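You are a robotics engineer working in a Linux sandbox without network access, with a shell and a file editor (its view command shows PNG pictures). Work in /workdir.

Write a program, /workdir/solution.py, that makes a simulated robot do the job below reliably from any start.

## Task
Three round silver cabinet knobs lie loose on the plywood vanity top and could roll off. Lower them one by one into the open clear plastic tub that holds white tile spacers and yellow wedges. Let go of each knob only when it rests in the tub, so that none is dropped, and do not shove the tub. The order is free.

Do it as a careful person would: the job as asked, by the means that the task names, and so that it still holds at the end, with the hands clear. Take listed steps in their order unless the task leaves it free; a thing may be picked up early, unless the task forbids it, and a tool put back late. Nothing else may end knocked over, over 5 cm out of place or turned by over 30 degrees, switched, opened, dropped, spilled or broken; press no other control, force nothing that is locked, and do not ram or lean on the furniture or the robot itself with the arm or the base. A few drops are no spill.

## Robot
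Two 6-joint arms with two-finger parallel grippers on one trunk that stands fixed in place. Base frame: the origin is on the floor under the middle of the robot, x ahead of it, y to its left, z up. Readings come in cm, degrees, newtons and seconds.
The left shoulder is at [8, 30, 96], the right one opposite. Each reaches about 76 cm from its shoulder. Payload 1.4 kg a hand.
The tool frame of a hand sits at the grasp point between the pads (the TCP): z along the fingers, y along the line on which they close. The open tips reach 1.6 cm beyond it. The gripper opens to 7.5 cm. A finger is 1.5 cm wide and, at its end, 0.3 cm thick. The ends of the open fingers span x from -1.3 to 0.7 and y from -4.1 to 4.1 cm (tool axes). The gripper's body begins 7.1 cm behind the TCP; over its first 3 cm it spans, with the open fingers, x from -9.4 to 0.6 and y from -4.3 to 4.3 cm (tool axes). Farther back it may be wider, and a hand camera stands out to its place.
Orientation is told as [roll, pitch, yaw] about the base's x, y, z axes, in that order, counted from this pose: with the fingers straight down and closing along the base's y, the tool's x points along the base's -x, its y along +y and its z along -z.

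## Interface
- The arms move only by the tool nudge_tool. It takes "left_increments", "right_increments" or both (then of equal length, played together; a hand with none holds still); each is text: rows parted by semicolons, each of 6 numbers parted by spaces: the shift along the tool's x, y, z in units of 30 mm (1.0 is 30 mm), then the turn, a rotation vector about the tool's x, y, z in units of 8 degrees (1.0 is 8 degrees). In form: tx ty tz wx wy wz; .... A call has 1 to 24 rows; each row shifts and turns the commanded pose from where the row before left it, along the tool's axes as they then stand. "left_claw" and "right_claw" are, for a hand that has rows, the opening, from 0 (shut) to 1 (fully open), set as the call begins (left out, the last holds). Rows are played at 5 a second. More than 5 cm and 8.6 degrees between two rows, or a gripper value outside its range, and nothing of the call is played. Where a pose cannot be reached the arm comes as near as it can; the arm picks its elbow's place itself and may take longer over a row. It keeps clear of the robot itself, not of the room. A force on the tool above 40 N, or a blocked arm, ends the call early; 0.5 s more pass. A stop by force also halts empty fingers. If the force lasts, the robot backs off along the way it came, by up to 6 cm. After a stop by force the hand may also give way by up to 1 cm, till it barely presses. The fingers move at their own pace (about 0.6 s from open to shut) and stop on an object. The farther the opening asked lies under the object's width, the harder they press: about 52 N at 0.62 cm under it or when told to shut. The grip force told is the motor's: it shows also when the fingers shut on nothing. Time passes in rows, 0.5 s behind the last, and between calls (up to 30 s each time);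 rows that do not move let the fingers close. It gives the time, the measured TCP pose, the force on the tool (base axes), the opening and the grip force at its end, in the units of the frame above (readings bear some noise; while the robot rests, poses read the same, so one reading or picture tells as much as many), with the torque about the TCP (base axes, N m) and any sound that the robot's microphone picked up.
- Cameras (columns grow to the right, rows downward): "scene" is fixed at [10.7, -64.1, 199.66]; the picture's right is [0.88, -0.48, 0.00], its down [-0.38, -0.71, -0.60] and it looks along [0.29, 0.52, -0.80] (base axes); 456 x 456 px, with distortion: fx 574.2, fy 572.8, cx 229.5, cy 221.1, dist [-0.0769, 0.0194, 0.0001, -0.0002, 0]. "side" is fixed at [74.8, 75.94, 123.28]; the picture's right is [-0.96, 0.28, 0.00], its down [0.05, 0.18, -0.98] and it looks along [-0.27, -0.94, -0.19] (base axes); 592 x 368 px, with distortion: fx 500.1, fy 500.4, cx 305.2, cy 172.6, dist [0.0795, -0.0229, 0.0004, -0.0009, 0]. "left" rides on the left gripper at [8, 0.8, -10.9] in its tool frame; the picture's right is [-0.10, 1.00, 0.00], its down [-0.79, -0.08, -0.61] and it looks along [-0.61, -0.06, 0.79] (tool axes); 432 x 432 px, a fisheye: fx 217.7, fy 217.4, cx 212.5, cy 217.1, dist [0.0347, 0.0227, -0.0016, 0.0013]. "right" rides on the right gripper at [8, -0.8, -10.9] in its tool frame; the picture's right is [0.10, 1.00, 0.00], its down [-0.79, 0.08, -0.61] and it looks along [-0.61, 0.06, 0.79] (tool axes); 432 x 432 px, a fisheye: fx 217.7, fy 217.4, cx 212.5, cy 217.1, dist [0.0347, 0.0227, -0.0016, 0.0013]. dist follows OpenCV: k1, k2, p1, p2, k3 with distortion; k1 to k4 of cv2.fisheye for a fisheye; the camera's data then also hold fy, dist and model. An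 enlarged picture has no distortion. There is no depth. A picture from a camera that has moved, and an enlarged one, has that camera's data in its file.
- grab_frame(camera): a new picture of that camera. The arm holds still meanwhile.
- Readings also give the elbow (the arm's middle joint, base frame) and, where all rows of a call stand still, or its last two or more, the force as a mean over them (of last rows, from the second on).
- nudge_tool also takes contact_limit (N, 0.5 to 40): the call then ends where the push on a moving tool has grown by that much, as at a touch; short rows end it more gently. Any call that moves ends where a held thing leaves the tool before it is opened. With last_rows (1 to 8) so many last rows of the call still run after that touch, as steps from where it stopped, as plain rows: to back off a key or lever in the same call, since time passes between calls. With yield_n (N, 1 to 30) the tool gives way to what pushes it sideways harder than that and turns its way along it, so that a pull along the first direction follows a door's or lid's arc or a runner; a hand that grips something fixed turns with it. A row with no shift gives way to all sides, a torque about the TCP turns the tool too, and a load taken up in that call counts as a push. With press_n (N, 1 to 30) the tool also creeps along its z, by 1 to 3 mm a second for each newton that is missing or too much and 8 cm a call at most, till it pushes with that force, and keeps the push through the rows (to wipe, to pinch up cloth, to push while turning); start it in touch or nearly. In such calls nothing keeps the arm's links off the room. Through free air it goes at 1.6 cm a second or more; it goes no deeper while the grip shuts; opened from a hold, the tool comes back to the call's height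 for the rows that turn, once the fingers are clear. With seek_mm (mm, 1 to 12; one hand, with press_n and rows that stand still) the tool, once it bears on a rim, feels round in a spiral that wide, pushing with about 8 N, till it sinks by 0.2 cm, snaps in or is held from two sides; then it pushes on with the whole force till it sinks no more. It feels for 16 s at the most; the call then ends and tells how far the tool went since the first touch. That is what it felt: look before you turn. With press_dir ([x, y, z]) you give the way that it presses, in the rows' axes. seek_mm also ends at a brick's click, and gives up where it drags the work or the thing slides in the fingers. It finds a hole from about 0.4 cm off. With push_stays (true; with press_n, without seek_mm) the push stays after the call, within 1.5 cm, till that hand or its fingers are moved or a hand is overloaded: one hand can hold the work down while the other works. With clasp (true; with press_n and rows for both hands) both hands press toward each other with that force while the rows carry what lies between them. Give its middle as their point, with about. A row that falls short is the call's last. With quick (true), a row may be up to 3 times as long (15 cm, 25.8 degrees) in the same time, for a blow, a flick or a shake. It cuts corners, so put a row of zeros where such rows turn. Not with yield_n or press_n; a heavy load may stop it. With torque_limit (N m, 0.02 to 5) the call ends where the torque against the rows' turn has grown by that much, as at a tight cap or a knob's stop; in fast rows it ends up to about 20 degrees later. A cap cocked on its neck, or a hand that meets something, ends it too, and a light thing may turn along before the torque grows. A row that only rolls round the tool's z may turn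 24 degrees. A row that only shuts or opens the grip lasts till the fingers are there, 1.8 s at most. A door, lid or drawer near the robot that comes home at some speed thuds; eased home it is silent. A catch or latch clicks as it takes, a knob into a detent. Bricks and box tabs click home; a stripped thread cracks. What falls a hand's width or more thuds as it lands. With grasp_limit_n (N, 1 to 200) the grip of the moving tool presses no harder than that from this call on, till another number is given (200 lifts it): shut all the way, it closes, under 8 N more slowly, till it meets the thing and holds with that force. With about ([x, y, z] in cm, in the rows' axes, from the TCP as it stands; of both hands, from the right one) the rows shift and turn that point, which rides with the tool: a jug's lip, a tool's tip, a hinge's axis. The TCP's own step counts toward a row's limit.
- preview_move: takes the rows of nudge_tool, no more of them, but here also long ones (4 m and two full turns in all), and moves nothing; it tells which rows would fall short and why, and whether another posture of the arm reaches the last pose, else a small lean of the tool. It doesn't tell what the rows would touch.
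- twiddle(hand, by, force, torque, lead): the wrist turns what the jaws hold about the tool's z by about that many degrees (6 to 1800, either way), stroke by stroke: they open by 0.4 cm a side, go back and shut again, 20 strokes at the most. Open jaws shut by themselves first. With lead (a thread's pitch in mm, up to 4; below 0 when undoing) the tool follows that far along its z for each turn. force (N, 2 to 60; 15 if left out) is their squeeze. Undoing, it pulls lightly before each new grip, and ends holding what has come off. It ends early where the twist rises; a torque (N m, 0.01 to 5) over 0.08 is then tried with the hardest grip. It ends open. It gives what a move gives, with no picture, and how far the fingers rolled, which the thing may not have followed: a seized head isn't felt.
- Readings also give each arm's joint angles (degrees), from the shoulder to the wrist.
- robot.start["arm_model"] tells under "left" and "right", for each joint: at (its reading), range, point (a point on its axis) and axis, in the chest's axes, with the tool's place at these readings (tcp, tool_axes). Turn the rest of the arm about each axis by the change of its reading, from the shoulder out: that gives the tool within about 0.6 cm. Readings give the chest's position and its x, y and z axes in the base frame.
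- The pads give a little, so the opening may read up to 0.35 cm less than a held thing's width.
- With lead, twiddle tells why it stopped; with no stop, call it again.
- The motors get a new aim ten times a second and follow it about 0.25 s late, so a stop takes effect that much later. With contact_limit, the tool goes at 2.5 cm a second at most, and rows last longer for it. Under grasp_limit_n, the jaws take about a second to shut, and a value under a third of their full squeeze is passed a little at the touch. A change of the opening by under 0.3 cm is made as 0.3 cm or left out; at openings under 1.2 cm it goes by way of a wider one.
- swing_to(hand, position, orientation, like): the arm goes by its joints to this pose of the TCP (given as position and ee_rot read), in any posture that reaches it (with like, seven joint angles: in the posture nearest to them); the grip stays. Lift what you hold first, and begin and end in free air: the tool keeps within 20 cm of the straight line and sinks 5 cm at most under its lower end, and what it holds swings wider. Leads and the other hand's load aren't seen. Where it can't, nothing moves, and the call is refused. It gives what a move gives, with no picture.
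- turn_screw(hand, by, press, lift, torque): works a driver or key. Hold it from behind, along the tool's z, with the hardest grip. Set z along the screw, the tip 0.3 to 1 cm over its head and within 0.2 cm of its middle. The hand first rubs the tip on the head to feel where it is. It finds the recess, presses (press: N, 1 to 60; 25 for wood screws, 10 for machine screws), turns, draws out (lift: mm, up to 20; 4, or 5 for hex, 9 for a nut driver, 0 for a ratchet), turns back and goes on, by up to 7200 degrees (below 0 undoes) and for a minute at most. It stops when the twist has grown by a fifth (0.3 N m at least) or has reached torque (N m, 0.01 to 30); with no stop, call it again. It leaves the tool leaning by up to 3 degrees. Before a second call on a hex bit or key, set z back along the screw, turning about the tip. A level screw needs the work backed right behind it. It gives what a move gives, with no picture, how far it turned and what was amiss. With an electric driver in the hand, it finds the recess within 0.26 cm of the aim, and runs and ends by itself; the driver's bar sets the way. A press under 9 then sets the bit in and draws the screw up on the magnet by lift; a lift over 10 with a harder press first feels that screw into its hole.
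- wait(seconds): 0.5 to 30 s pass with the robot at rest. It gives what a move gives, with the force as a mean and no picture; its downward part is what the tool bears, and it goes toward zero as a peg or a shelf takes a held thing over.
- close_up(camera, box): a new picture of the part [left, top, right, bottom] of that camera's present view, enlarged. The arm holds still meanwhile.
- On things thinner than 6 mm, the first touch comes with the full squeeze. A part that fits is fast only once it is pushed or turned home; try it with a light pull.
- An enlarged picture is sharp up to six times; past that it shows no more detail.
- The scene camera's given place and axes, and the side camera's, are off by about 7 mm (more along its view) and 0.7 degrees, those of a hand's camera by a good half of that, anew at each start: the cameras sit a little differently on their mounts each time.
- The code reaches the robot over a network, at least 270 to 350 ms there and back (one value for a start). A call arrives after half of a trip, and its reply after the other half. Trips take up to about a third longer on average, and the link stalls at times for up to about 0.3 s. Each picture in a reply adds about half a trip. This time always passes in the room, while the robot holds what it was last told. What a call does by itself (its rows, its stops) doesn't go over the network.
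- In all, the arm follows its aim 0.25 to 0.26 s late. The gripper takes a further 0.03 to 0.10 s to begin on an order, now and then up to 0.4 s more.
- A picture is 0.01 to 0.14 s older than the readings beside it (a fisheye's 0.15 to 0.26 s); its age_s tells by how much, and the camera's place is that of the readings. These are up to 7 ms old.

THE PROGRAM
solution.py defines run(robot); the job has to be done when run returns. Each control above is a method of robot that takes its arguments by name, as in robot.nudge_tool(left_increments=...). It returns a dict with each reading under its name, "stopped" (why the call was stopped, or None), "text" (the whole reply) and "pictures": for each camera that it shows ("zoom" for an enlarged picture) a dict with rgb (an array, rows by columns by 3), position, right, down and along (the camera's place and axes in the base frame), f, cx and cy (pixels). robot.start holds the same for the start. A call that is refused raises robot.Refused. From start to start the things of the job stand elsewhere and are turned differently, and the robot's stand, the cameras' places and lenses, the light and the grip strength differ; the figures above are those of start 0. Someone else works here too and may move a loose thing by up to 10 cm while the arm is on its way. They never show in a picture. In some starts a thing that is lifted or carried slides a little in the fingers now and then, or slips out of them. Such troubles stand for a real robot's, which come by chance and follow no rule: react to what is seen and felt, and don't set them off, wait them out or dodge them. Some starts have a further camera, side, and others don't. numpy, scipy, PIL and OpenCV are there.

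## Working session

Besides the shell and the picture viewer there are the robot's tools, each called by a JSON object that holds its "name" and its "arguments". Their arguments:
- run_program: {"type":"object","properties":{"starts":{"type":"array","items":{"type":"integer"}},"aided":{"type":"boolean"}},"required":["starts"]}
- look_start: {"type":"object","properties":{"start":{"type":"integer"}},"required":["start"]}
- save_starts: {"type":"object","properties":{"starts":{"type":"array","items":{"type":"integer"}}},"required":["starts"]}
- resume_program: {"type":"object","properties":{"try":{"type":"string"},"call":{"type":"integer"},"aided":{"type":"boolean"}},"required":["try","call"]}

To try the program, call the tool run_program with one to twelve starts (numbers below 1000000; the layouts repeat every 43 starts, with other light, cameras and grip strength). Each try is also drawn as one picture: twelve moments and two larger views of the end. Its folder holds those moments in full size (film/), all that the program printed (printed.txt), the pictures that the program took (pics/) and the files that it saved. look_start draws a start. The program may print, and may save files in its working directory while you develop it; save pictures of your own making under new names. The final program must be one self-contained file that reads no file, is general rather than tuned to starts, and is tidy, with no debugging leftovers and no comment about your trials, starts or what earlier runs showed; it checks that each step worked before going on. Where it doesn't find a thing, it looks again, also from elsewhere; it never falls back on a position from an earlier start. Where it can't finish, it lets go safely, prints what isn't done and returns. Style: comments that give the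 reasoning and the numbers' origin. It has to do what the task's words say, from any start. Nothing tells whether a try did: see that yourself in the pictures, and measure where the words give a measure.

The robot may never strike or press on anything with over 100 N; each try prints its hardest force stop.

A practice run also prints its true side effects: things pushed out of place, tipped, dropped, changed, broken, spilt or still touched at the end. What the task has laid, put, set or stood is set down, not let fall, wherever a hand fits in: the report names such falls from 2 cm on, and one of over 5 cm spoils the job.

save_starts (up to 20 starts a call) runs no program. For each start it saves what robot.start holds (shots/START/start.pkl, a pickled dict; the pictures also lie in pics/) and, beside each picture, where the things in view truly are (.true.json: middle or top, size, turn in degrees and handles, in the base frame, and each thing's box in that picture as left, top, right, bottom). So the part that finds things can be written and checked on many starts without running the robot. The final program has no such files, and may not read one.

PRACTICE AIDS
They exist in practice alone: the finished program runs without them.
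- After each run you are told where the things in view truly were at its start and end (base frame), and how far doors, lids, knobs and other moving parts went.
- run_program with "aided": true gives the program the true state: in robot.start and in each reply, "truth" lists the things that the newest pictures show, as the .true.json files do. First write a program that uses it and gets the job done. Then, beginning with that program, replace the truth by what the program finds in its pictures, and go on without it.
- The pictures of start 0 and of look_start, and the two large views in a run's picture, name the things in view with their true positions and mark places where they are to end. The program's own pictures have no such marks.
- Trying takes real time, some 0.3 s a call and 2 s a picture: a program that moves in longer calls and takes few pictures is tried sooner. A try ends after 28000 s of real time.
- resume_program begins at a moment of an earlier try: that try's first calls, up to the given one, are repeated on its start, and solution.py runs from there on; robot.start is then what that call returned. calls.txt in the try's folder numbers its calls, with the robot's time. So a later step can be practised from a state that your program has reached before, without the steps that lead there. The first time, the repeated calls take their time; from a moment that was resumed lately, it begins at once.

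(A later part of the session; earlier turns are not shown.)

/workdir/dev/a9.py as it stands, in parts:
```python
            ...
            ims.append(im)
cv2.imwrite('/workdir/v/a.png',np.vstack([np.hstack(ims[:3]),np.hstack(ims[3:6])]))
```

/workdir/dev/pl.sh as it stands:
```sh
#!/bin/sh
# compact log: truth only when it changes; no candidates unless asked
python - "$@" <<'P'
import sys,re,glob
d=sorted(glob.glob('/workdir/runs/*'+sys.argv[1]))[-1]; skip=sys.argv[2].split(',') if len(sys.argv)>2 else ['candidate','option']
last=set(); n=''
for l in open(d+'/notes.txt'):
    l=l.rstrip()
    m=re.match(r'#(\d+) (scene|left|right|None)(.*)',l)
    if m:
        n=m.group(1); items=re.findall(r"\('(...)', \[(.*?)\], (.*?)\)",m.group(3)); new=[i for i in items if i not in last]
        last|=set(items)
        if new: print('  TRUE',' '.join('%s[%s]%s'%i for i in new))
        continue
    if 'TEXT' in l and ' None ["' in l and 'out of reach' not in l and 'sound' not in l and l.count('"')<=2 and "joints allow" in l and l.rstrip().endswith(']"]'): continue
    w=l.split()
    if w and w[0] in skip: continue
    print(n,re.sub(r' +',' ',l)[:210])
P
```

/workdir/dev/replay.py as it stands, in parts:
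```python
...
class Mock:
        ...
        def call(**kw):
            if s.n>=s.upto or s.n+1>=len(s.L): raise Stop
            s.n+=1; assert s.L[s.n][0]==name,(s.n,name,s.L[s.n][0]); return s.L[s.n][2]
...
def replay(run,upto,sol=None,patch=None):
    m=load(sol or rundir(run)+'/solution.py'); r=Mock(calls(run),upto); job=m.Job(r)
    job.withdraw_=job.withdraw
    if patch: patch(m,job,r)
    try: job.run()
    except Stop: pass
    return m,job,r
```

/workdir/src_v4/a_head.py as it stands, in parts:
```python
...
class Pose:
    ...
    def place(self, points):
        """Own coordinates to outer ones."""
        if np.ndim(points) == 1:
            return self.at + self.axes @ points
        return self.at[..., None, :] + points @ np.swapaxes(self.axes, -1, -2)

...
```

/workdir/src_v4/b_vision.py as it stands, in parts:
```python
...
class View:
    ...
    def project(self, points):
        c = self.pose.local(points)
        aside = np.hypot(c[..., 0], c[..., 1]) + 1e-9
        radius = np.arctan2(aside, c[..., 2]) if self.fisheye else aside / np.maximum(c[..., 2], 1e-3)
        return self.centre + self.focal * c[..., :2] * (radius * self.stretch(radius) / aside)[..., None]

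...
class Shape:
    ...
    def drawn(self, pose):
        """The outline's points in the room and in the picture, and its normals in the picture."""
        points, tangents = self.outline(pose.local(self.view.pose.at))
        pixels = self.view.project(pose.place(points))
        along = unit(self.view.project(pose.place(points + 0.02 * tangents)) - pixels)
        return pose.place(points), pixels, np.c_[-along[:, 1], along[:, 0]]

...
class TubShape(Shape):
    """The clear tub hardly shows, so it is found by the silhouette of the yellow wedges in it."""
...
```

{"name": "run_program", "arguments": {"starts": [52,57,62,55,48,43], "aided": true}}

```text
start 52: the program ran to its end; ended at 260 s after 180 calls; force stops 0; side effects: none; picture: runs/032_start52/film.png
truly, at the start (base frame, cm): cabinet knob middle [59.9, 15.5, 90.8], turned 156.0 degrees; clear plastic tub middle [63.0, -2.4, 93.5], turned -2.0 degrees; cabinet knob middle [49.8, -15.5, 90.8], turned -10.0 degrees; cabinet knob middle [41.1, 3.1, 90.8], turned -2.0 degrees; construction screw middle [45.9, -24.5, 90.4], turned -88.0 degrees; construction screw middle [45.9, -24.5, 91.2], turned 92.0 degrees; construction screw middle [45.9, -24.5, 92.0], turned -88.0 degrees; construction screw middle [45.9, -24.5, 92.8], turned 91.0 degrees; construction screw middle [47.0, -25.1, 90.4], turned 92.0 degrees; construction screw middle [45.9, -24.5, 93.6], turned -88.0 degrees; construction screw middle [47.0, -25.1, 91.2], turned -88.0 degrees; construction screw middle [47.0, -25.1, 92.0], turned 92.0 degrees; construction screw middle [47.0, -25.1, 92.8], turned -88.0 degrees; construction screw middle [47.0, -25.1, 93.6], turned 91.0 degrees; construction screw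 middle [48.0, -24.4, 90.4], turned -89.0 degrees; construction screw middle [48.0, -24.4, 91.2], turned 92.0 degrees
truly, at the end (base frame, cm): cabinet knob middle [66.7, -5.7, 93.5], turned 162.0 degrees; clear plastic tub middle [63.0, -2.4, 93.5], turned -2.0 degrees; cabinet knob middle [66.4, -1.2, 93.6], turned 50.0 degrees; cabinet knob middle [64.1, -4.3, 93.7], turned -38.0 degrees; construction screw middle [45.9, -24.5, 93.6], turned -88.0 degrees; construction screw middle [45.9, -24.5, 92.0], turned -88.0 degrees; construction screw middle [45.9, -24.5, 91.2], turned 92.0 degrees; bit holder middle [48.6, -26.5, 94.7], turned -88.0 degrees; construction screw middle [45.9, -24.5, 90.4], turned -88.0 degrees; construction screw middle [47.0, -25.1, 92.0], turned 92.0 degrees; construction screw middle [47.0, -25.1, 91.2], turned -88.0 degrees; construction screw middle [47.0, -25.1, 90.4], turned 92.0 degrees; screw box middle [48.5, -24.7, 98.0], turned -88.0 degrees; construction screw middle [48.0, -24.4, 93.6], turned -89.0 degrees; construction screw middle [48.0, -24.4, 90.4], turned -89.0 degrees; construction screw middle [49.0, -25.0, 92.0], turned 92.0 degrees
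truly, parts that move: screw box lid turns from 0 (shut) to 168 (open) degrees: -0 at the start, -0 to -0 on the way, -0 at the end
3 of 3 knobs were set down in the tub.

start 57: the program ran to its end; ended at 416 s after 273 calls; force stops 0; side effects: none; picture: runs/032_start57/film.png
truly, at the start (base frame, cm): cabinet knob middle [60.3, 14.8, 90.8], turned -42.0 degrees; clear plastic tub middle [62.8, -15.2, 93.5], turned -5.0 degrees; cabinet knob middle [48.2, 1.2, 90.8], turned 7.0 degrees; cabinet knob middle [47.1, 8.2, 90.8], turned 46.0 degrees; construction screw middle [45.9, -24.5, 90.4], turned -88.0 degrees; construction screw middle [45.9, -24.5, 91.2], turned 92.0 degrees; construction screw middle [45.9, -24.5, 92.0], turned -88.0 degrees; construction screw middle [45.9, -24.5, 92.8], turned 91.0 degrees; construction screw middle [47.0, -25.1, 90.4], turned 92.0 degrees; construction screw middle [45.9, -24.5, 93.6], turned -88.0 degrees; construction screw middle [47.0, -25.1, 91.2], turned -88.0 degrees; construction screw middle [47.0, -25.1, 92.0], turned 92.0 degrees; construction screw middle [47.0, -25.1, 92.8], turned -88.0 degrees; construction screw middle [47.0, -25.1, 93.6], turned 91.0 degrees; construction screw middle [48.0, -24.4, 90.4], turned -89.0 degrees; construction screw middle [48.0, -24.4, 91.2], turned 92.0 degrees
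truly, at the end (base frame, cm): cabinet knob middle [66.7, -12.9, 93.1], turned -71.0 degrees; clear plastic tub middle [62.8, -15.2, 93.5], turned -5.0 degrees; cabinet knob middle [64.2, -16.0, 93.7], turned -31.0 degrees; cabinet knob middle [47.2, 7.5, 90.8], turned 49.0 degrees; bit holder middle [49.8, -25.5, 94.7], turned -107.0 degrees; construction screw middle [48.7, -23.6, 93.6], turned 73.0 degrees; construction screw middle [47.9, -22.8, 93.6], turned -107.0 degrees; construction screw middle [48.7, -23.6, 92.8], turned -107.0 degrees; construction screw middle [47.9, -22.8, 92.8], turned 73.0 degrees; construction screw middle [48.7, -23.6, 92.0], turned 74.0 degrees; construction screw middle [47.9, -22.8, 92.0], turned -106.0 degrees; construction screw middle [48.7, -23.6, 91.2], turned -106.0 degrees; construction screw middle [47.9, -22.8, 91.2], turned 74.0 degrees; construction screw middle [48.7, -23.7, 90.4], turned 74.0 degrees; construction screw middle [47.9, -22.8, 90.4], turned -106.0 degrees; screw box middle [50.3, -23.9, 98.0], turned -106.0 degrees
truly, parts that move: left chest top drawer slides from 0 (shut) to 412 (open) mm: 0 at the start, 0 to 0 on the way, 0 at the end; screw box lid turns from 0 (shut) to 168 (open) degrees: -0 at the start, -0 to -0 on the way, -0 at the end
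Setback: a knob slipped out of the fingers.
Setback: the knob is not where it was.
Setback: the knob is not where it was.
Setback: the right arm has no clear way.
Setback: the right arm has no clear way.
2 of 3 knobs were set down in the tub.
Not done: a knob is neither set down nor on the vanity. If it slipped, it may lie in the tub.

start 62: the program ran to its end; ended at 321 s after 203 calls; force stops 0; side effects: none; picture: runs/032_start62/film.png
truly, at the start (base frame, cm): cabinet knob middle [47.4, 18.4, 90.8], turned -32.0 degrees; clear plastic tub middle [64.3, 1.2, 93.5], turned -90.0 degrees; cabinet knob middle [47.4, 0.4, 90.8], turned 84.0 degrees; cabinet knob middle [62.9, 11.7, 90.8], turned -71.0 degrees; construction screw middle [50.9, -19.5, 90.4], turned -88.0 degrees; construction screw middle [50.9, -19.5, 91.2], turned 92.0 degrees; construction screw middle [50.9, -19.5, 92.0], turned -88.0 degrees; construction screw middle [52.0, -20.1, 90.4], turned 92.0 degrees; construction screw middle [50.9, -19.5, 92.8], turned 91.0 degrees; construction screw middle [52.0, -20.1, 91.2], turned -88.0 degrees; construction screw middle [50.9, -19.5, 93.6], turned -88.0 degrees; construction screw middle [52.0, -20.1, 92.0], turned 92.0 degrees; construction screw middle [52.0, -20.1, 92.8], turned -88.0 degrees; construction screw middle [52.0, -20.1, 93.6], turned 91.0 degrees; construction screw middle [53.0, -19.4, 90.4], turned -89.0 degrees; construction screw middle [53.0, -19.4, 91.2], turned 92.0 degrees
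truly, at the end (base frame, cm): cabinet knob middle [67.0, 3.8, 93.8], turned -58.0 degrees; clear plastic tub middle [64.3, 1.2, 93.5], turned -90.0 degrees; cabinet knob middle [64.4, 1.5, 93.5], turned 108.0 degrees; cabinet knob middle [67.9, -0.1, 93.7], turned -8.0 degrees; construction screw middle [50.9, -19.5, 93.6], turned -88.0 degrees; construction screw middle [50.9, -19.5, 92.8], turned 91.0 degrees; construction screw middle [50.9, -19.5, 92.0], turned -88.0 degrees; construction screw middle [50.9, -19.5, 91.2], turned 92.0 degrees; construction screw middle [52.0, -20.1, 93.6], turned 91.0 degrees; construction screw middle [50.9, -19.5, 90.4], turned -88.0 degrees; construction screw middle [52.0, -20.1, 92.8], turned -88.0 degrees; bit holder middle [53.6, -21.5, 94.7], turned -88.0 degrees
truly, parts that move: screw box lid turns from 0 (shut) to 168 (open) degrees: -0 at the start, -0 to -0 on the way, -0 at the end; left chest top drawer slides from 0 (shut) to 412 (open) mm: 0 at the start, 0 to 0 on the way, 0 at the end
Setback: the knob is not where it was.
3 of 3 knobs were set down in the tub.

start 55: the program ran to its end; ended at 394 s after 269 calls; force stops 0; side effects: none; picture: runs/032_start55/film.png
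truly, at the start (base frame, cm): cabinet knob middle [51.5, 21.9, 90.8], turned 110.0 degrees; clear plastic tub middle [60.3, 1.4, 93.5], turned 112.0 degrees; cabinet knob middle [41.1, -14.1, 90.8], turned 107.0 degrees; cabinet knob middle [44.0, -2.0, 90.8], turned 133.0 degrees; construction screw middle [45.9, -19.5, 90.4], turned -88.0 degrees; construction screw middle [45.9, -19.5, 91.2], turned 92.0 degrees; construction screw middle [45.9, -19.5, 92.0], turned -88.0 degrees; construction screw middle [45.9, -19.5, 92.8], turned 91.0 degrees; construction screw middle [47.0, -20.1, 90.4], turned 92.0 degrees; construction screw middle [45.9, -19.5, 93.6], turned -88.0 degrees; construction screw middle [47.0, -20.1, 91.2], turned -88.0 degrees; construction screw middle [47.0, -20.1, 92.0], turned 92.0 degrees; construction screw middle [47.0, -20.1, 92.8], turned -88.0 degrees; construction screw middle [47.0, -20.1, 93.6], turned 91.0 degrees; construction screw middle [48.0, -19.4, 90.4], turned -89.0 degrees; construction screw middle [48.0, -19.4, 91.2], turned 92.0 degrees
truly, at the end (base frame, cm): cabinet knob middle [59.2, -2.0, 93.8], turned 49.0 degrees; clear plastic tub middle [60.3, 1.4, 93.5], turned 112.0 degrees; cabinet knob middle [63.2, 3.1, 93.7], turned -174.0 degrees; cabinet knob middle [59.7, 3.7, 93.8], turned 141.0 degrees; construction screw middle [45.9, -19.5, 93.6], turned -88.0 degrees; construction screw middle [45.9, -19.5, 92.0], turned -88.0 degrees; bit holder middle [48.6, -21.5, 94.7], turned -88.0 degrees; construction screw middle [47.0, -20.1, 92.8], turned -88.0 degrees; construction screw middle [45.9, -19.5, 90.4], turned -88.0 degrees; construction screw middle [47.0, -20.1, 91.2], turned -88.0 degrees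; construction screw middle [47.0, -20.1, 90.4], turned 92.0 degrees; screw box middle [48.5, -19.7, 98.0], turned -88.0 degrees; construction screw middle [48.0, -19.4, 93.6], turned -89.0 degrees; construction screw middle [48.0, -19.4, 92.0], turned -88.0 degrees; construction screw middle [49.0, -20.0, 92.8], turned -88.0 degrees; construction screw middle [48.0, -19.4, 90.4], turned -89.0 degrees
truly, parts that move: screw box lid turns from 0 (shut) to 168 (open) degrees: -0 at the start, -0 to -0 on the way, -0 at the end
Setback: the knob did not come to rest on the wedges.
Setback: the knob did not come to rest on the wedges.
Setback: the knob is not where it was.
Setback: a knob slipped out of the fingers.
3 of 3 knobs were set down in the tub.

start 48: the program ran to its end; ended at 399 s after 306 calls; force stops 0; side effects: wedge tipped; picture: runs/032_start48/film.png
truly, at the start (base frame, cm): cabinet knob middle [41.7, 18.3, 90.8], turned 120.0 degrees; clear plastic tub middle [61.0, 1.3, 93.5], turned 163.0 degrees; cabinet knob middle [47.6, -1.6, 90.8], turned 155.0 degrees; cabinet knob middle [45.5, 24.5, 90.8], turned 164.0 degrees; construction screw middle [45.9, -14.5, 90.4], turned -88.0 degrees; construction screw middle [45.9, -14.5, 91.2], turned 92.0 degrees; construction screw middle [45.9, -14.5, 92.0], turned -88.0 degrees; construction screw middle [45.9, -14.5, 92.8], turned 91.0 degrees; construction screw middle [47.0, -15.1, 90.4], turned 92.0 degrees; construction screw middle [47.0, -15.1, 91.2], turned -88.0 degrees; construction screw middle [45.9, -14.5, 93.6], turned -88.0 degrees; construction screw middle [47.0, -15.1, 92.0], turned 92.0 degrees; construction screw middle [47.0, -15.1, 92.8],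 turned -88.0 degrees; construction screw middle [47.0, -15.1, 93.6], turned 91.0 degrees; bit holder middle [48.6, -16.5, 94.7], turned -88.0 degrees; construction screw middle [48.0, -14.4, 90.4], turned -89.0 degrees
truly, at the end (base frame, cm): cabinet knob middle [61.7, 0.9, 93.3], turned 106.0 degrees; clear plastic tub middle [59.2, 2.4, 93.5], turned 157.0 degrees; cabinet knob middle [65.0, 4.7, 93.0], turned 158.0 degrees; cabinet knob middle [61.6, -3.1, 94.0], turned 127.0 degrees
truly, parts that move: left chest top drawer slides from 0 (shut) to 412 (open) mm: 0 at the start, 0 to 0 on the way, 0 at the end
Setback: the grip was too poor to carry the knob.
Setback: a knob slipped out of the fingers.
Setback: the grip was too poor to carry the knob.
3 of 3 knobs were set down in the tub.

start 43: the program ran to its end; ended at 281 s after 199 calls; force stops 0; side effects: none; picture: runs/032_start43/film.png
truly, at the start (base frame, cm): cabinet knob middle [54.1, 18.9, 90.8], turned 76.0 degrees; clear plastic tub middle [66.5, 4.9, 93.5], turned -94.0 degrees; cabinet knob middle [46.7, -11.1, 90.8], turned -66.0 degrees; cabinet knob middle [52.0, -1.1, 90.8], turned 30.0 degrees; construction screw middle [50.9, -19.5, 90.4], turned -88.0 degrees; construction screw middle [50.9, -19.5, 91.2], turned 92.0 degrees; construction screw middle [50.9, -19.5, 92.0], turned -88.0 degrees; construction screw middle [52.0, -20.1, 90.4], turned 92.0 degrees; construction screw middle [50.9, -19.5, 92.8], turned 91.0 degrees; construction screw middle [52.0, -20.1, 91.2], turned -88.0 degrees; construction screw middle [50.9, -19.5, 93.6], turned -88.0 degrees; construction screw middle [52.0, -20.1, 92.0], turned 92.0 degrees; construction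 screw middle [52.0, -20.1, 92.8], turned -88.0 degrees; construction screw middle [52.0, -20.1, 93.6], turned 91.0 degrees; construction screw middle [53.0, -19.4, 90.4], turned -89.0 degrees; construction screw middle [53.0, -19.4, 91.2], turned 92.0 degrees
truly, at the end (base frame, cm): cabinet knob middle [67.5, 2.3, 93.1], turned 85.0 degrees; clear plastic tub middle [66.5, 4.9, 93.5], turned -94.0 degrees; cabinet knob middle [66.9, 7.2, 93.7], turned 21.0 degrees; cabinet knob middle [70.0, 7.3, 92.2], turned 59.0 degrees
Setback: the knob is not where it was.
3 of 3 knobs were set down in the tub.
```

```bash
cd /workdir; dev/pl.sh 032_start57 lower,option,stayed,candidate,sight,look,stowed | cut -c1-200 | awk '{ if ($1+0>=130 || $1=="TRUE") print }' | head -130
```

```text
  TRUE cab[60.3, 14.8, 90.8]0 cle[62.8, -15.2, 93.5]-5.0 cab[48.2, 1.2, 90.8]0 cab[47.1, 8.2, 90.8]0
  TRUE cab[58.8, 13.1, 90.8]0
  TRUE cab[58.8, 13.1, 90.9]0
  TRUE cab[56.7, 10.8, 90.8]0
  TRUE cab[56.7, 10.8, 90.9]0
  TRUE cab[55.0, 9.0, 90.8]0
  TRUE cab[54.9, 8.9, 90.9]0
  TRUE cab[48.3, 1.4, 92.1]1
  TRUE cab[58.3, -9.2, 101.9]7
  TRUE cab[65.1, -15.6, 101.5]7
  TRUE cab[65.2, -15.6, 98.9]4
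  TRUE cab[65.2, -15.6, 96.7]3
  TRUE cab[65.2, -15.5, 93.8]7
132  box <[ 49. -24.5 89.6] yaw95 ax[0. 0.]> 0.61
133  tub scene <[ 63.79 -14.8 89.6 ] yaw-5 ax[ 0. -0.]> 0.50
135  ways <[55.9 9.23 89.6 ] yaw0 ax[0. 0.]> [('left', None, -inf), ('right', None, 0.66)]
135  ways <[48.09 8.47 89.6 ] yaw0 ax[0. 0.]> [('left', None, -inf), ('right', None, 0.66)]
135  task <[55.9 9.23 89.6 ] yaw0 ax[0. 0.]> right None [-0.75 -2.4 3.07] 0 58.22
135  task <[48.09 8.47 89.6 ] yaw0 ax[0. 0.]> right None [0. 3.2 2.93] 0 60.91
135  pick right <[48.04 8.42 89.6 ] h42 t40.0> 2.50
135  pick right <[48.04 8.42 89.6 ] h42 t40.0> 2.50
135  via right <[48.31 8.67 95.6 ] h42 t46.2>
139  learnt [ 1.23 -0.66 -0.89] [ 0.73 2.39 -0.94]
140  pick right <[47.85 8.17 89.6 ] h42 t40.0> 2.50
147  rim [-0.34 0.01 0.02] [-0.14 -0.14 0.2 ] [-0.14 0.02 -0.9 ]
147  shut 3.08
147  shut 3.03
  TRUE cab[46.9, 8.1, 91.4]0
151  held [-0.31 -0.01 -0. ] 0.12 0.38 3.03
151  ways <[55.9 9.23 89.6 ] yaw0 ax[0. 0.]> [('left', None, -inf), ('right', None, 0.72)]
151  drop [-0.75 -2.4 3.07] <[ 62.46 -17.02 93.08] h-15 t32.5> <[ 62.34 -17.05 100.81] h-10 t39.5> 0.76
151  via right <[ 51.82 3.78 100.81] h43 t40.5>
151 #152 TEXT 210.1 stopped in row 4 (right hand): the held thing left the tool; the commanded pose is now the measured one ['stopped in row 4 (right hand): the held thing left the tool; the commanded
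151 >> Setback: a knob slipped out of the fingers.
151  via right <[41.23 -8.75 96.1 ] h42 t41.1>
151  via right <[ 18. -50.78 96.1 ] h-60 t5.0>
  TRUE cab[47.2, 7.5, 90.8]0
157  box <[ 49. -24.5 89.6] yaw95 ax[0. 0.]> 0.61
158  tub scene <[ 63.78 -14.8 89.6 ] yaw-5 ax[ 0. -0.]> 0.49
160  ways <[55.9 9.23 89.6 ] yaw0 ax[0. 0.]> [('left', None, -inf), ('right', None, 0.72)]
160  ways <[48.15 7.78 89.6 ] yaw0 ax[0. 0.]> [('left', None, -inf), ('right', None, 0.72)]
160  task <[55.9 9.23 89.6 ] yaw0 ax[0. 0.]> right None [-0.75 -2.4 3.07] 0 58.22
160  task <[48.15 7.78 89.6 ] yaw0 ax[0. 0.]> right None [0. 3.2 2.93] 1 60.91
160  pick right <[55.84 9.18 89.6 ] h38 t40.0> 2.50
160  pick right <[55.84 9.18 89.6 ] h38 t40.0> 2.50
160  via right <[ 42.52 -8.92 101.57] h38 t45.6>
160  via right <[56.11 9.39 95.6 ] h38 t45.6>
165  learnt [ 1.22 -0.47 -0.99] [ 0.59 3.09 -0.77]
166  pick right <[55.83 9.19 89.6 ] h38 t40.0> 2.50
173  rim [-0.18 -0.01 -0.1 ] [-0.01 0.01 0.2 ] [ 0.06 0.05 -0.45]
173  shut 2.98
173  shut 2.92
  TRUE cab[54.8, 8.9, 90.9]0
177  held [-0.06 0.01 -0.24] 0.16 0.36 2.92
177  ways <[48.15 7.78 89.6 ] yaw0 ax[0. 0.]> [('left', None, -inf), ('right', None, 0.76)]
177  drop [-0.75 2.4 2.98] <[ 63.27 -12.34 92.9 ] h5 t34.0> <[ 63.17 -12.37 100.72] h7 t41.6> 0.80
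177  via right <[56.06 9.55 98.97] h38 t48.6>
177  via right <[ 56.46 -8.01 100.72] h7 t41.6>
  TRUE cab[54.7, -7.4, 101.9]2
180  held [-0. 0.02 -0.23] 1.37 0.44 2.87
181  tub sight <[ 64.34 -15.58 88.79] yaw-5 ax[ 2.7 -1.2]> 0.33 <[ 63.75 -14.8 89.6 ] yaw-6 ax[ 0. -0.]> <[ 56.28 -7.62 100.79] h7 t41.6> 1.50
181  learnt [ 0.18 0.5 -0.55] [ 1.3 1.22 -1.54]
181  ways <[48.15 7.78 89.6 ] yaw0 ax[0. 0.]> [('left', None, -inf), ('right', None, 0.65)]
181  drop [0. 3.2 2.93] <[ 64.19 -11.61 92.8 ] h15 t38.5> <[ 64.1 -11.64 100.67] h15 t46.1> 0.66
181  via right <[ 64.1 -11.64 100.67] h15 t46.1>
  TRUE cab[63.5, -12.3, 101.7]4
184  tub sight <[ 64.5 -14.78 89.71] yaw-7 ax[ 6.8 -2.5]> 0.37 <[ 63.75 -14.8 89.6 ] yaw-5 ax[ 0. -0.]> <[ 64.13 -11.53 100.96] h15 t46.3> 1.02
184  learnt [-1.62 0.87 -0.87] [ 3.5 -3.52 -4.05]
184  drop [0. 3.2 2.93] <[ 64.34 -11.64 92.91] h5 t46.0> <[ 64.24 -11.67 100.78] h6 t53.4> -0.26
184  via right <[ 64.24 -11.67 100.78] h6 t53.4>
  TRUE cab[65.1, -12.6, 101.6]8
187  tub sight <[ 63.73 -14.99 89.61] yaw-9 ax[ 3.3 -1.3]> 0.46 <[ 63.75 -14.8 89.6 ] yaw-7 ax[ 0. -0.]> <[ 64.05 -11.46 100.68] h7 t53.1> 0.20
187  learnt [-2.11 1.27 -0.95] [ 4.19 -6.05 -5.22]
187  drop [0. 3.2 2.93] <[ 64.49 -11.65 92.98] h5 t49.0> <[ 64.37 -11.69 100.85] h6 t56.4> -0.86
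  TRUE cab[66.0, -13.5, 99.4]7
191  tub sight <[ 63.72 -14.41 89.51] yaw-9 ax[ 1.8 -0.5]> 0.40 <[ 63.75 -14.8 89.6 ] yaw-9 ax[ 0. -0.]> <[ 64.4 -11.73 98.46] h5 t54.0> 0.00
191  learnt [-2.3 0.95 -0.87] [ 4.44 -7.46 -5.68]
  TRUE cab[66.2, -13.4, 97.9]6
193  tub sight <[ 64.65 -14.78 89.34] yaw-9 ax[4.1 0.8]> 0.37 <[ 63.75 -14.8 89.6 ] yaw-9 ax[ 0. -0.]> <[ 64.4 -11.78 96.91] h5 t54.0> 0.00
194  held [ 0.02 0.02 -0.23] 0.32 0.45 2.86
  TRUE cab[66.7, -12.9, 93.1]7 cab[64.2, -16.0, 93.7]7
208  via right <[ 53.07 -9.05 100.68] h5 t58.0>
208  via right <[ 41.62 -12.62 100.68] h5 t58.0>
208  via right <[ 18. -50.78 96.1 ] h-60 t5.0>
213  box <[ 49. -24.5 89.6] yaw95 ax[0. 0.]> 0.61
214  tub scene <[ 63.77 -14.76 89.6 ] yaw-4 ax[ 0. -0.]> 0.42
215  ways <[48.15 7.78 89.6 ] yaw0 ax[0. 0.]> [('left', None, -inf), ('right', None, 0.01), ('left', 1, -0.2), ('right', 1, -inf)]
215  task <[48.15 7.78 89.6 ] yaw0 ax[0. 0.]> right None [ 1.5 -4. 3.18] 1 59.67
215  pick right <[48.1 7.74 89.6 ] h42 t40.0> 2.50
215  pick right <[48.1 7.74 89.6 ] h42 t40.0> 2.50
215  via right <[48.38 7.99 95.6 ] h42 t46.3>
219  other <[45.91 9.14 89.34] h40 t69.2> 0.30 0.25
219 >> Setback: the knob is not where it was.
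219  via right <[40.47 -7.28 96.1 ] h41 t46.8>
219  via right <[ 18. -50.78 96.1 ] h-60 t5.0>
224  box <[ 51. -23.25 89.6 ] yaw70 ax[0. 0.]> 0.79
225  tub scene <[ 63.77 -14.76 89.6 ] yaw-4 ax[ 0. -0.]> 0.44
226  ways <[48.15 7.78 89.6 ] yaw0 ax[0. 0.]> [('left', None, -inf), ('right', None, -0.48), ('left', 1, -0.69), ('right', 1, -inf)]
226  task <[48.15 7.78 89.6 ] yaw0 ax[0. 0.]> right None [ 2.25 -4. 3.27] 2 60.38
226  pick right <[48.1 7.74 89.6 ] h42 t40.0> 2.50
226  pick right <[48.1 7.74 89.6 ] h42 t40.0> 2.50
226  via right <[48.38 7.99 95.6 ] h42 t46.3>
230  other <[46. 9.49 89. ] h30 t68.5> 0.30 0.21
230 >> Setback: the knob is not where it was.
230  via right <[ 18. -50.78 96.1 ] h-60 t5.0>
234  box <[ 51. -23.75 89.6 ] yaw75 ax[0. 0.]> 0.78
235  tub scene <[ 63.76 -14.76 89.6 ] yaw-4 ax[ 0. -0.]> 0.44
246  via left <[ 38.63 14.79 116.6 ] h-25 t46.0>
259  via left <[18. 50.78 96.1 ] h60 t5.0>
259 >> Setback: the right arm has no clear way.
259  via left <[ 41.45 36.25 116.6 ] h10 t46.0>
272  via left <[18. 50.78 96.1 ] h60 t5.0>
272 >> Setback: the right arm has no clear way.
272 >> 2 of 3 knobs were set down in the tub.
272 >> Not done: a knob is neither set down nor on the vanity. If it slipped, it may lie in the tub.
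```

View /workdir/runs/032_start57/film.png

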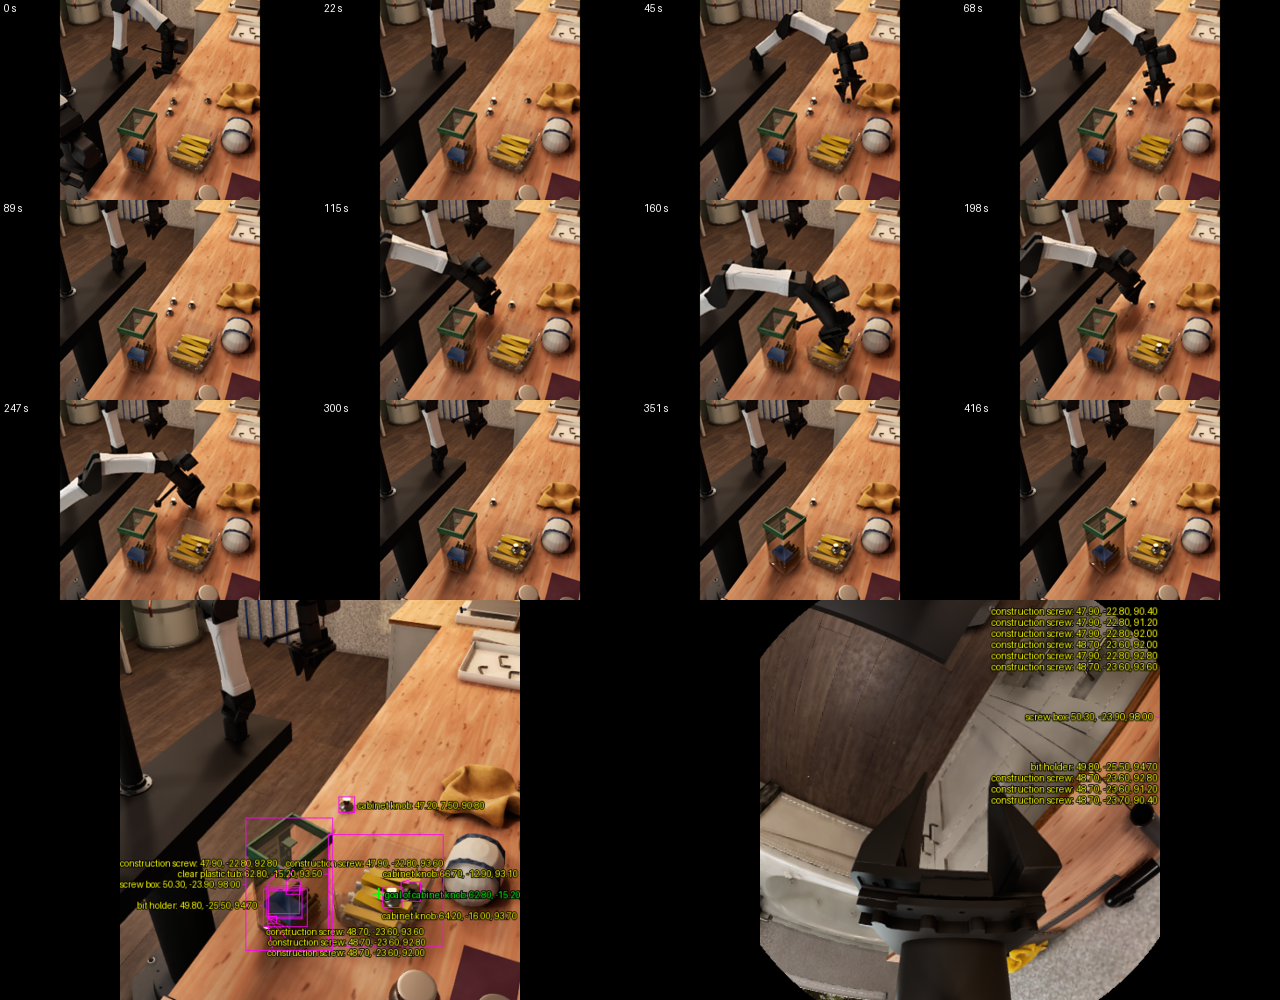

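```bash
cd /workdir/dev; cat > ov.py <<'P'
"""ov.py RUN call...: overlay of the tub fit in hand pictures (replay with the run's own code)"""
from replay import *
import cv2
run=sys.argv[1]; want=[int(a) for a in sys.argv[2:]]; ims=[]
def patch(m,job,r):
    mt=m.match_tub
    def f(view,guesses,knobs,tilt):
        seen,q=mt(view,guesses,knobs,tilt)
        if r.n in want:
            sh=m.TubShape(view,knobs); c=view.project(guesses[0].place(m.TubShape.middle)); S=4; h=80
            x0,y0=int(c[0]-h),int(c[1]-h)
            M=np.float32([[S,0,-S*x0+S/2-.5],[0,S,-S*y0+S/2-.5]])
            im=cv2.warpAffine(np.uint8(view.rgb),M,(2*h*S,2*h*S),flags=cv2.INTER_CUBIC)
            for pose,col in ((guesses[0],(255,0,0)),(seen,(0,0,255))):
                for p in sh.drawn(pose)[1]: cv2.circle(im,tuple(np.int32(np.round(M@np.r_[p,1]))),1,col,-1)
            cv2.putText(im,'#%d q%.2f'%(r.n,q),(5,20),0,0.6,(0,255,0),2); ims.append(im)
        return seen,q
    m.match_tub=f
replay(run,max(want),patch=patch)
while len(ims)%3: ims.append(0*ims[0])
cv2.imwrite('/workdir/v/a.png',np.vstack([np.hstack(ims[i:i+3]) for i in range(0,len(ims),3)])[...,::-1])
P
grep "tub sight" ../runs/032_start57/notes.txt | cut -c1-80; ./pl.sh 032_start57 x | grep "tub sight\|learnt" | cut -c1-170; python ov.py 032_start57 181 184 187 191 193 214 >/dev/null
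```

```text
    tub sight <[ 64.05 -15.55  88.99] yaw-6 ax[ 2.7 -1.2]> 0.38 <[ 63.75 -14.8  
    tub sight <[ 63.47 -14.66  89.88] yaw-6 ax[1.3 0.4]> 0.44 <[ 63.75 -14.8   8
    tub sight <[ 63.8  -14.81  89.46] yaw-5 ax[-0.6 -0.3]> 0.36 <[ 63.75 -14.8  
    tub sight <[ 63.76 -14.76  89.53] yaw-6 ax[-0.5 -0.4]> 0.33 <[ 63.75 -14.8  
    tub sight <[ 64.34 -15.58  88.79] yaw-5 ax[ 2.7 -1.2]> 0.33 <[ 63.75 -14.8  
    tub sight <[ 64.5  -14.78  89.71] yaw-7 ax[ 6.8 -2.5]> 0.37 <[ 63.75 -14.8  
    tub sight <[ 63.73 -14.99  89.61] yaw-9 ax[ 3.3 -1.3]> 0.46 <[ 63.75 -14.8  
    tub sight <[ 63.72 -14.41  89.51] yaw-9 ax[ 1.8 -0.5]> 0.40 <[ 63.75 -14.8  
    tub sight <[ 64.65 -14.78  89.34] yaw-9 ax[4.1 0.8]> 0.37 <[ 63.75 -14.8   8
18  learnt [ 1.31 0.83 -0.75] [-0.25 -0.15 0.21]
79  learnt [ 1.09 -0.51 -0.79] [ 0.42 1.71 -0.45]
103  tub sight <[ 64.05 -15.55 88.99] yaw-6 ax[ 2.7 -1.2]> 0.38 <[ 63.75 -14.8 89.6 ] yaw-5 ax[ 0. -0.]> <[ 59.33 -9.5 100.79] h-2 t46.9> 1.50
103  learnt [ 0.34 0.44 -0.41] [ 1.04 1.06 -1.3 ]
105  tub sight <[ 63.47 -14.66 89.88] yaw-6 ax[1.3 0.4]> 0.44 <[ 63.75 -14.8 89.6 ] yaw-6 ax[ 0. -0.]> <[ 65.43 -14.94 100.78] h-3 t48.8> 0.95
105  learnt [ 0.43 0.25 -0.66] [ 0.73 0.07 -1.03]
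108  tub sight <[ 63.8 -14.81 89.46] yaw-5 ax[-0.6 -0.3]> 0.36 <[ 63.75 -14.8 89.6 ] yaw-6 ax[ 0. -0.]> <[ 65.65 -15.1 97.94] h-4 t47.3> 0.00
108  learnt [ 0.45 0.29 -0.53] [ 0.91 0.54 -1.2 ]
110  tub sight <[ 63.76 -14.76 89.53] yaw-6 ax[-0.5 -0.4]> 0.33 <[ 63.75 -14.8 89.6 ] yaw-5 ax[ 0. -0.]> <[ 65.65 -15.03 95.81] h-5 t45.3> 0.00
110  learnt [ 0.49 0.28 -0.48] [ 1.14 0.9 -1.42]
139  learnt [ 1.23 -0.66 -0.89] [ 0.73 2.39 -0.94]
165  learnt [ 1.22 -0.47 -0.99] [ 0.59 3.09 -0.77]
181  tub sight <[ 64.34 -15.58 88.79] yaw-5 ax[ 2.7 -1.2]> 0.33 <[ 63.75 -14.8 89.6 ] yaw-6 ax[ 0. -0.]> <[ 56.28 -7.62 100.79] h7 t41.6> 1.50
181  learnt [ 0.18 0.5 -0.55] [ 1.3 1.22 -1.54]
184  tub sight <[ 64.5 -14.78 89.71] yaw-7 ax[ 6.8 -2.5]> 0.37 <[ 63.75 -14.8 89.6 ] yaw-5 ax[ 0. -0.]> <[ 64.13 -11.53 100.96] h15 t46.3> 1.02
184  learnt [-1.62 0.87 -0.87] [ 3.5 -3.52 -4.05]
187  tub sight <[ 63.73 -14.99 89.61] yaw-9 ax[ 3.3 -1.3]> 0.46 <[ 63.75 -14.8 89.6 ] yaw-7 ax[ 0. -0.]> <[ 64.05 -11.46 100.68] h7 t53.1> 0.20
187  learnt [-2.11 1.27 -0.95] [ 4.19 -6.05 -5.22]
191  tub sight <[ 63.72 -14.41 89.51] yaw-9 ax[ 1.8 -0.5]> 0.40 <[ 63.75 -14.8 89.6 ] yaw-9 ax[ 0. -0.]> <[ 64.4 -11.73 98.46] h5 t54.0> 0.00
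191  learnt [-2.3 0.95 -0.87] [ 4.44 -7.46 -5.68]
193  tub sight <[ 64.65 -14.78 89.34] yaw-9 ax[4.1 0.8]> 0.37 <[ 63.75 -14.8 89.6 ] yaw-9 ax[ 0. -0.]> <[ 64.4 -11.78 96.91] h5 t54.0> 0.00
```

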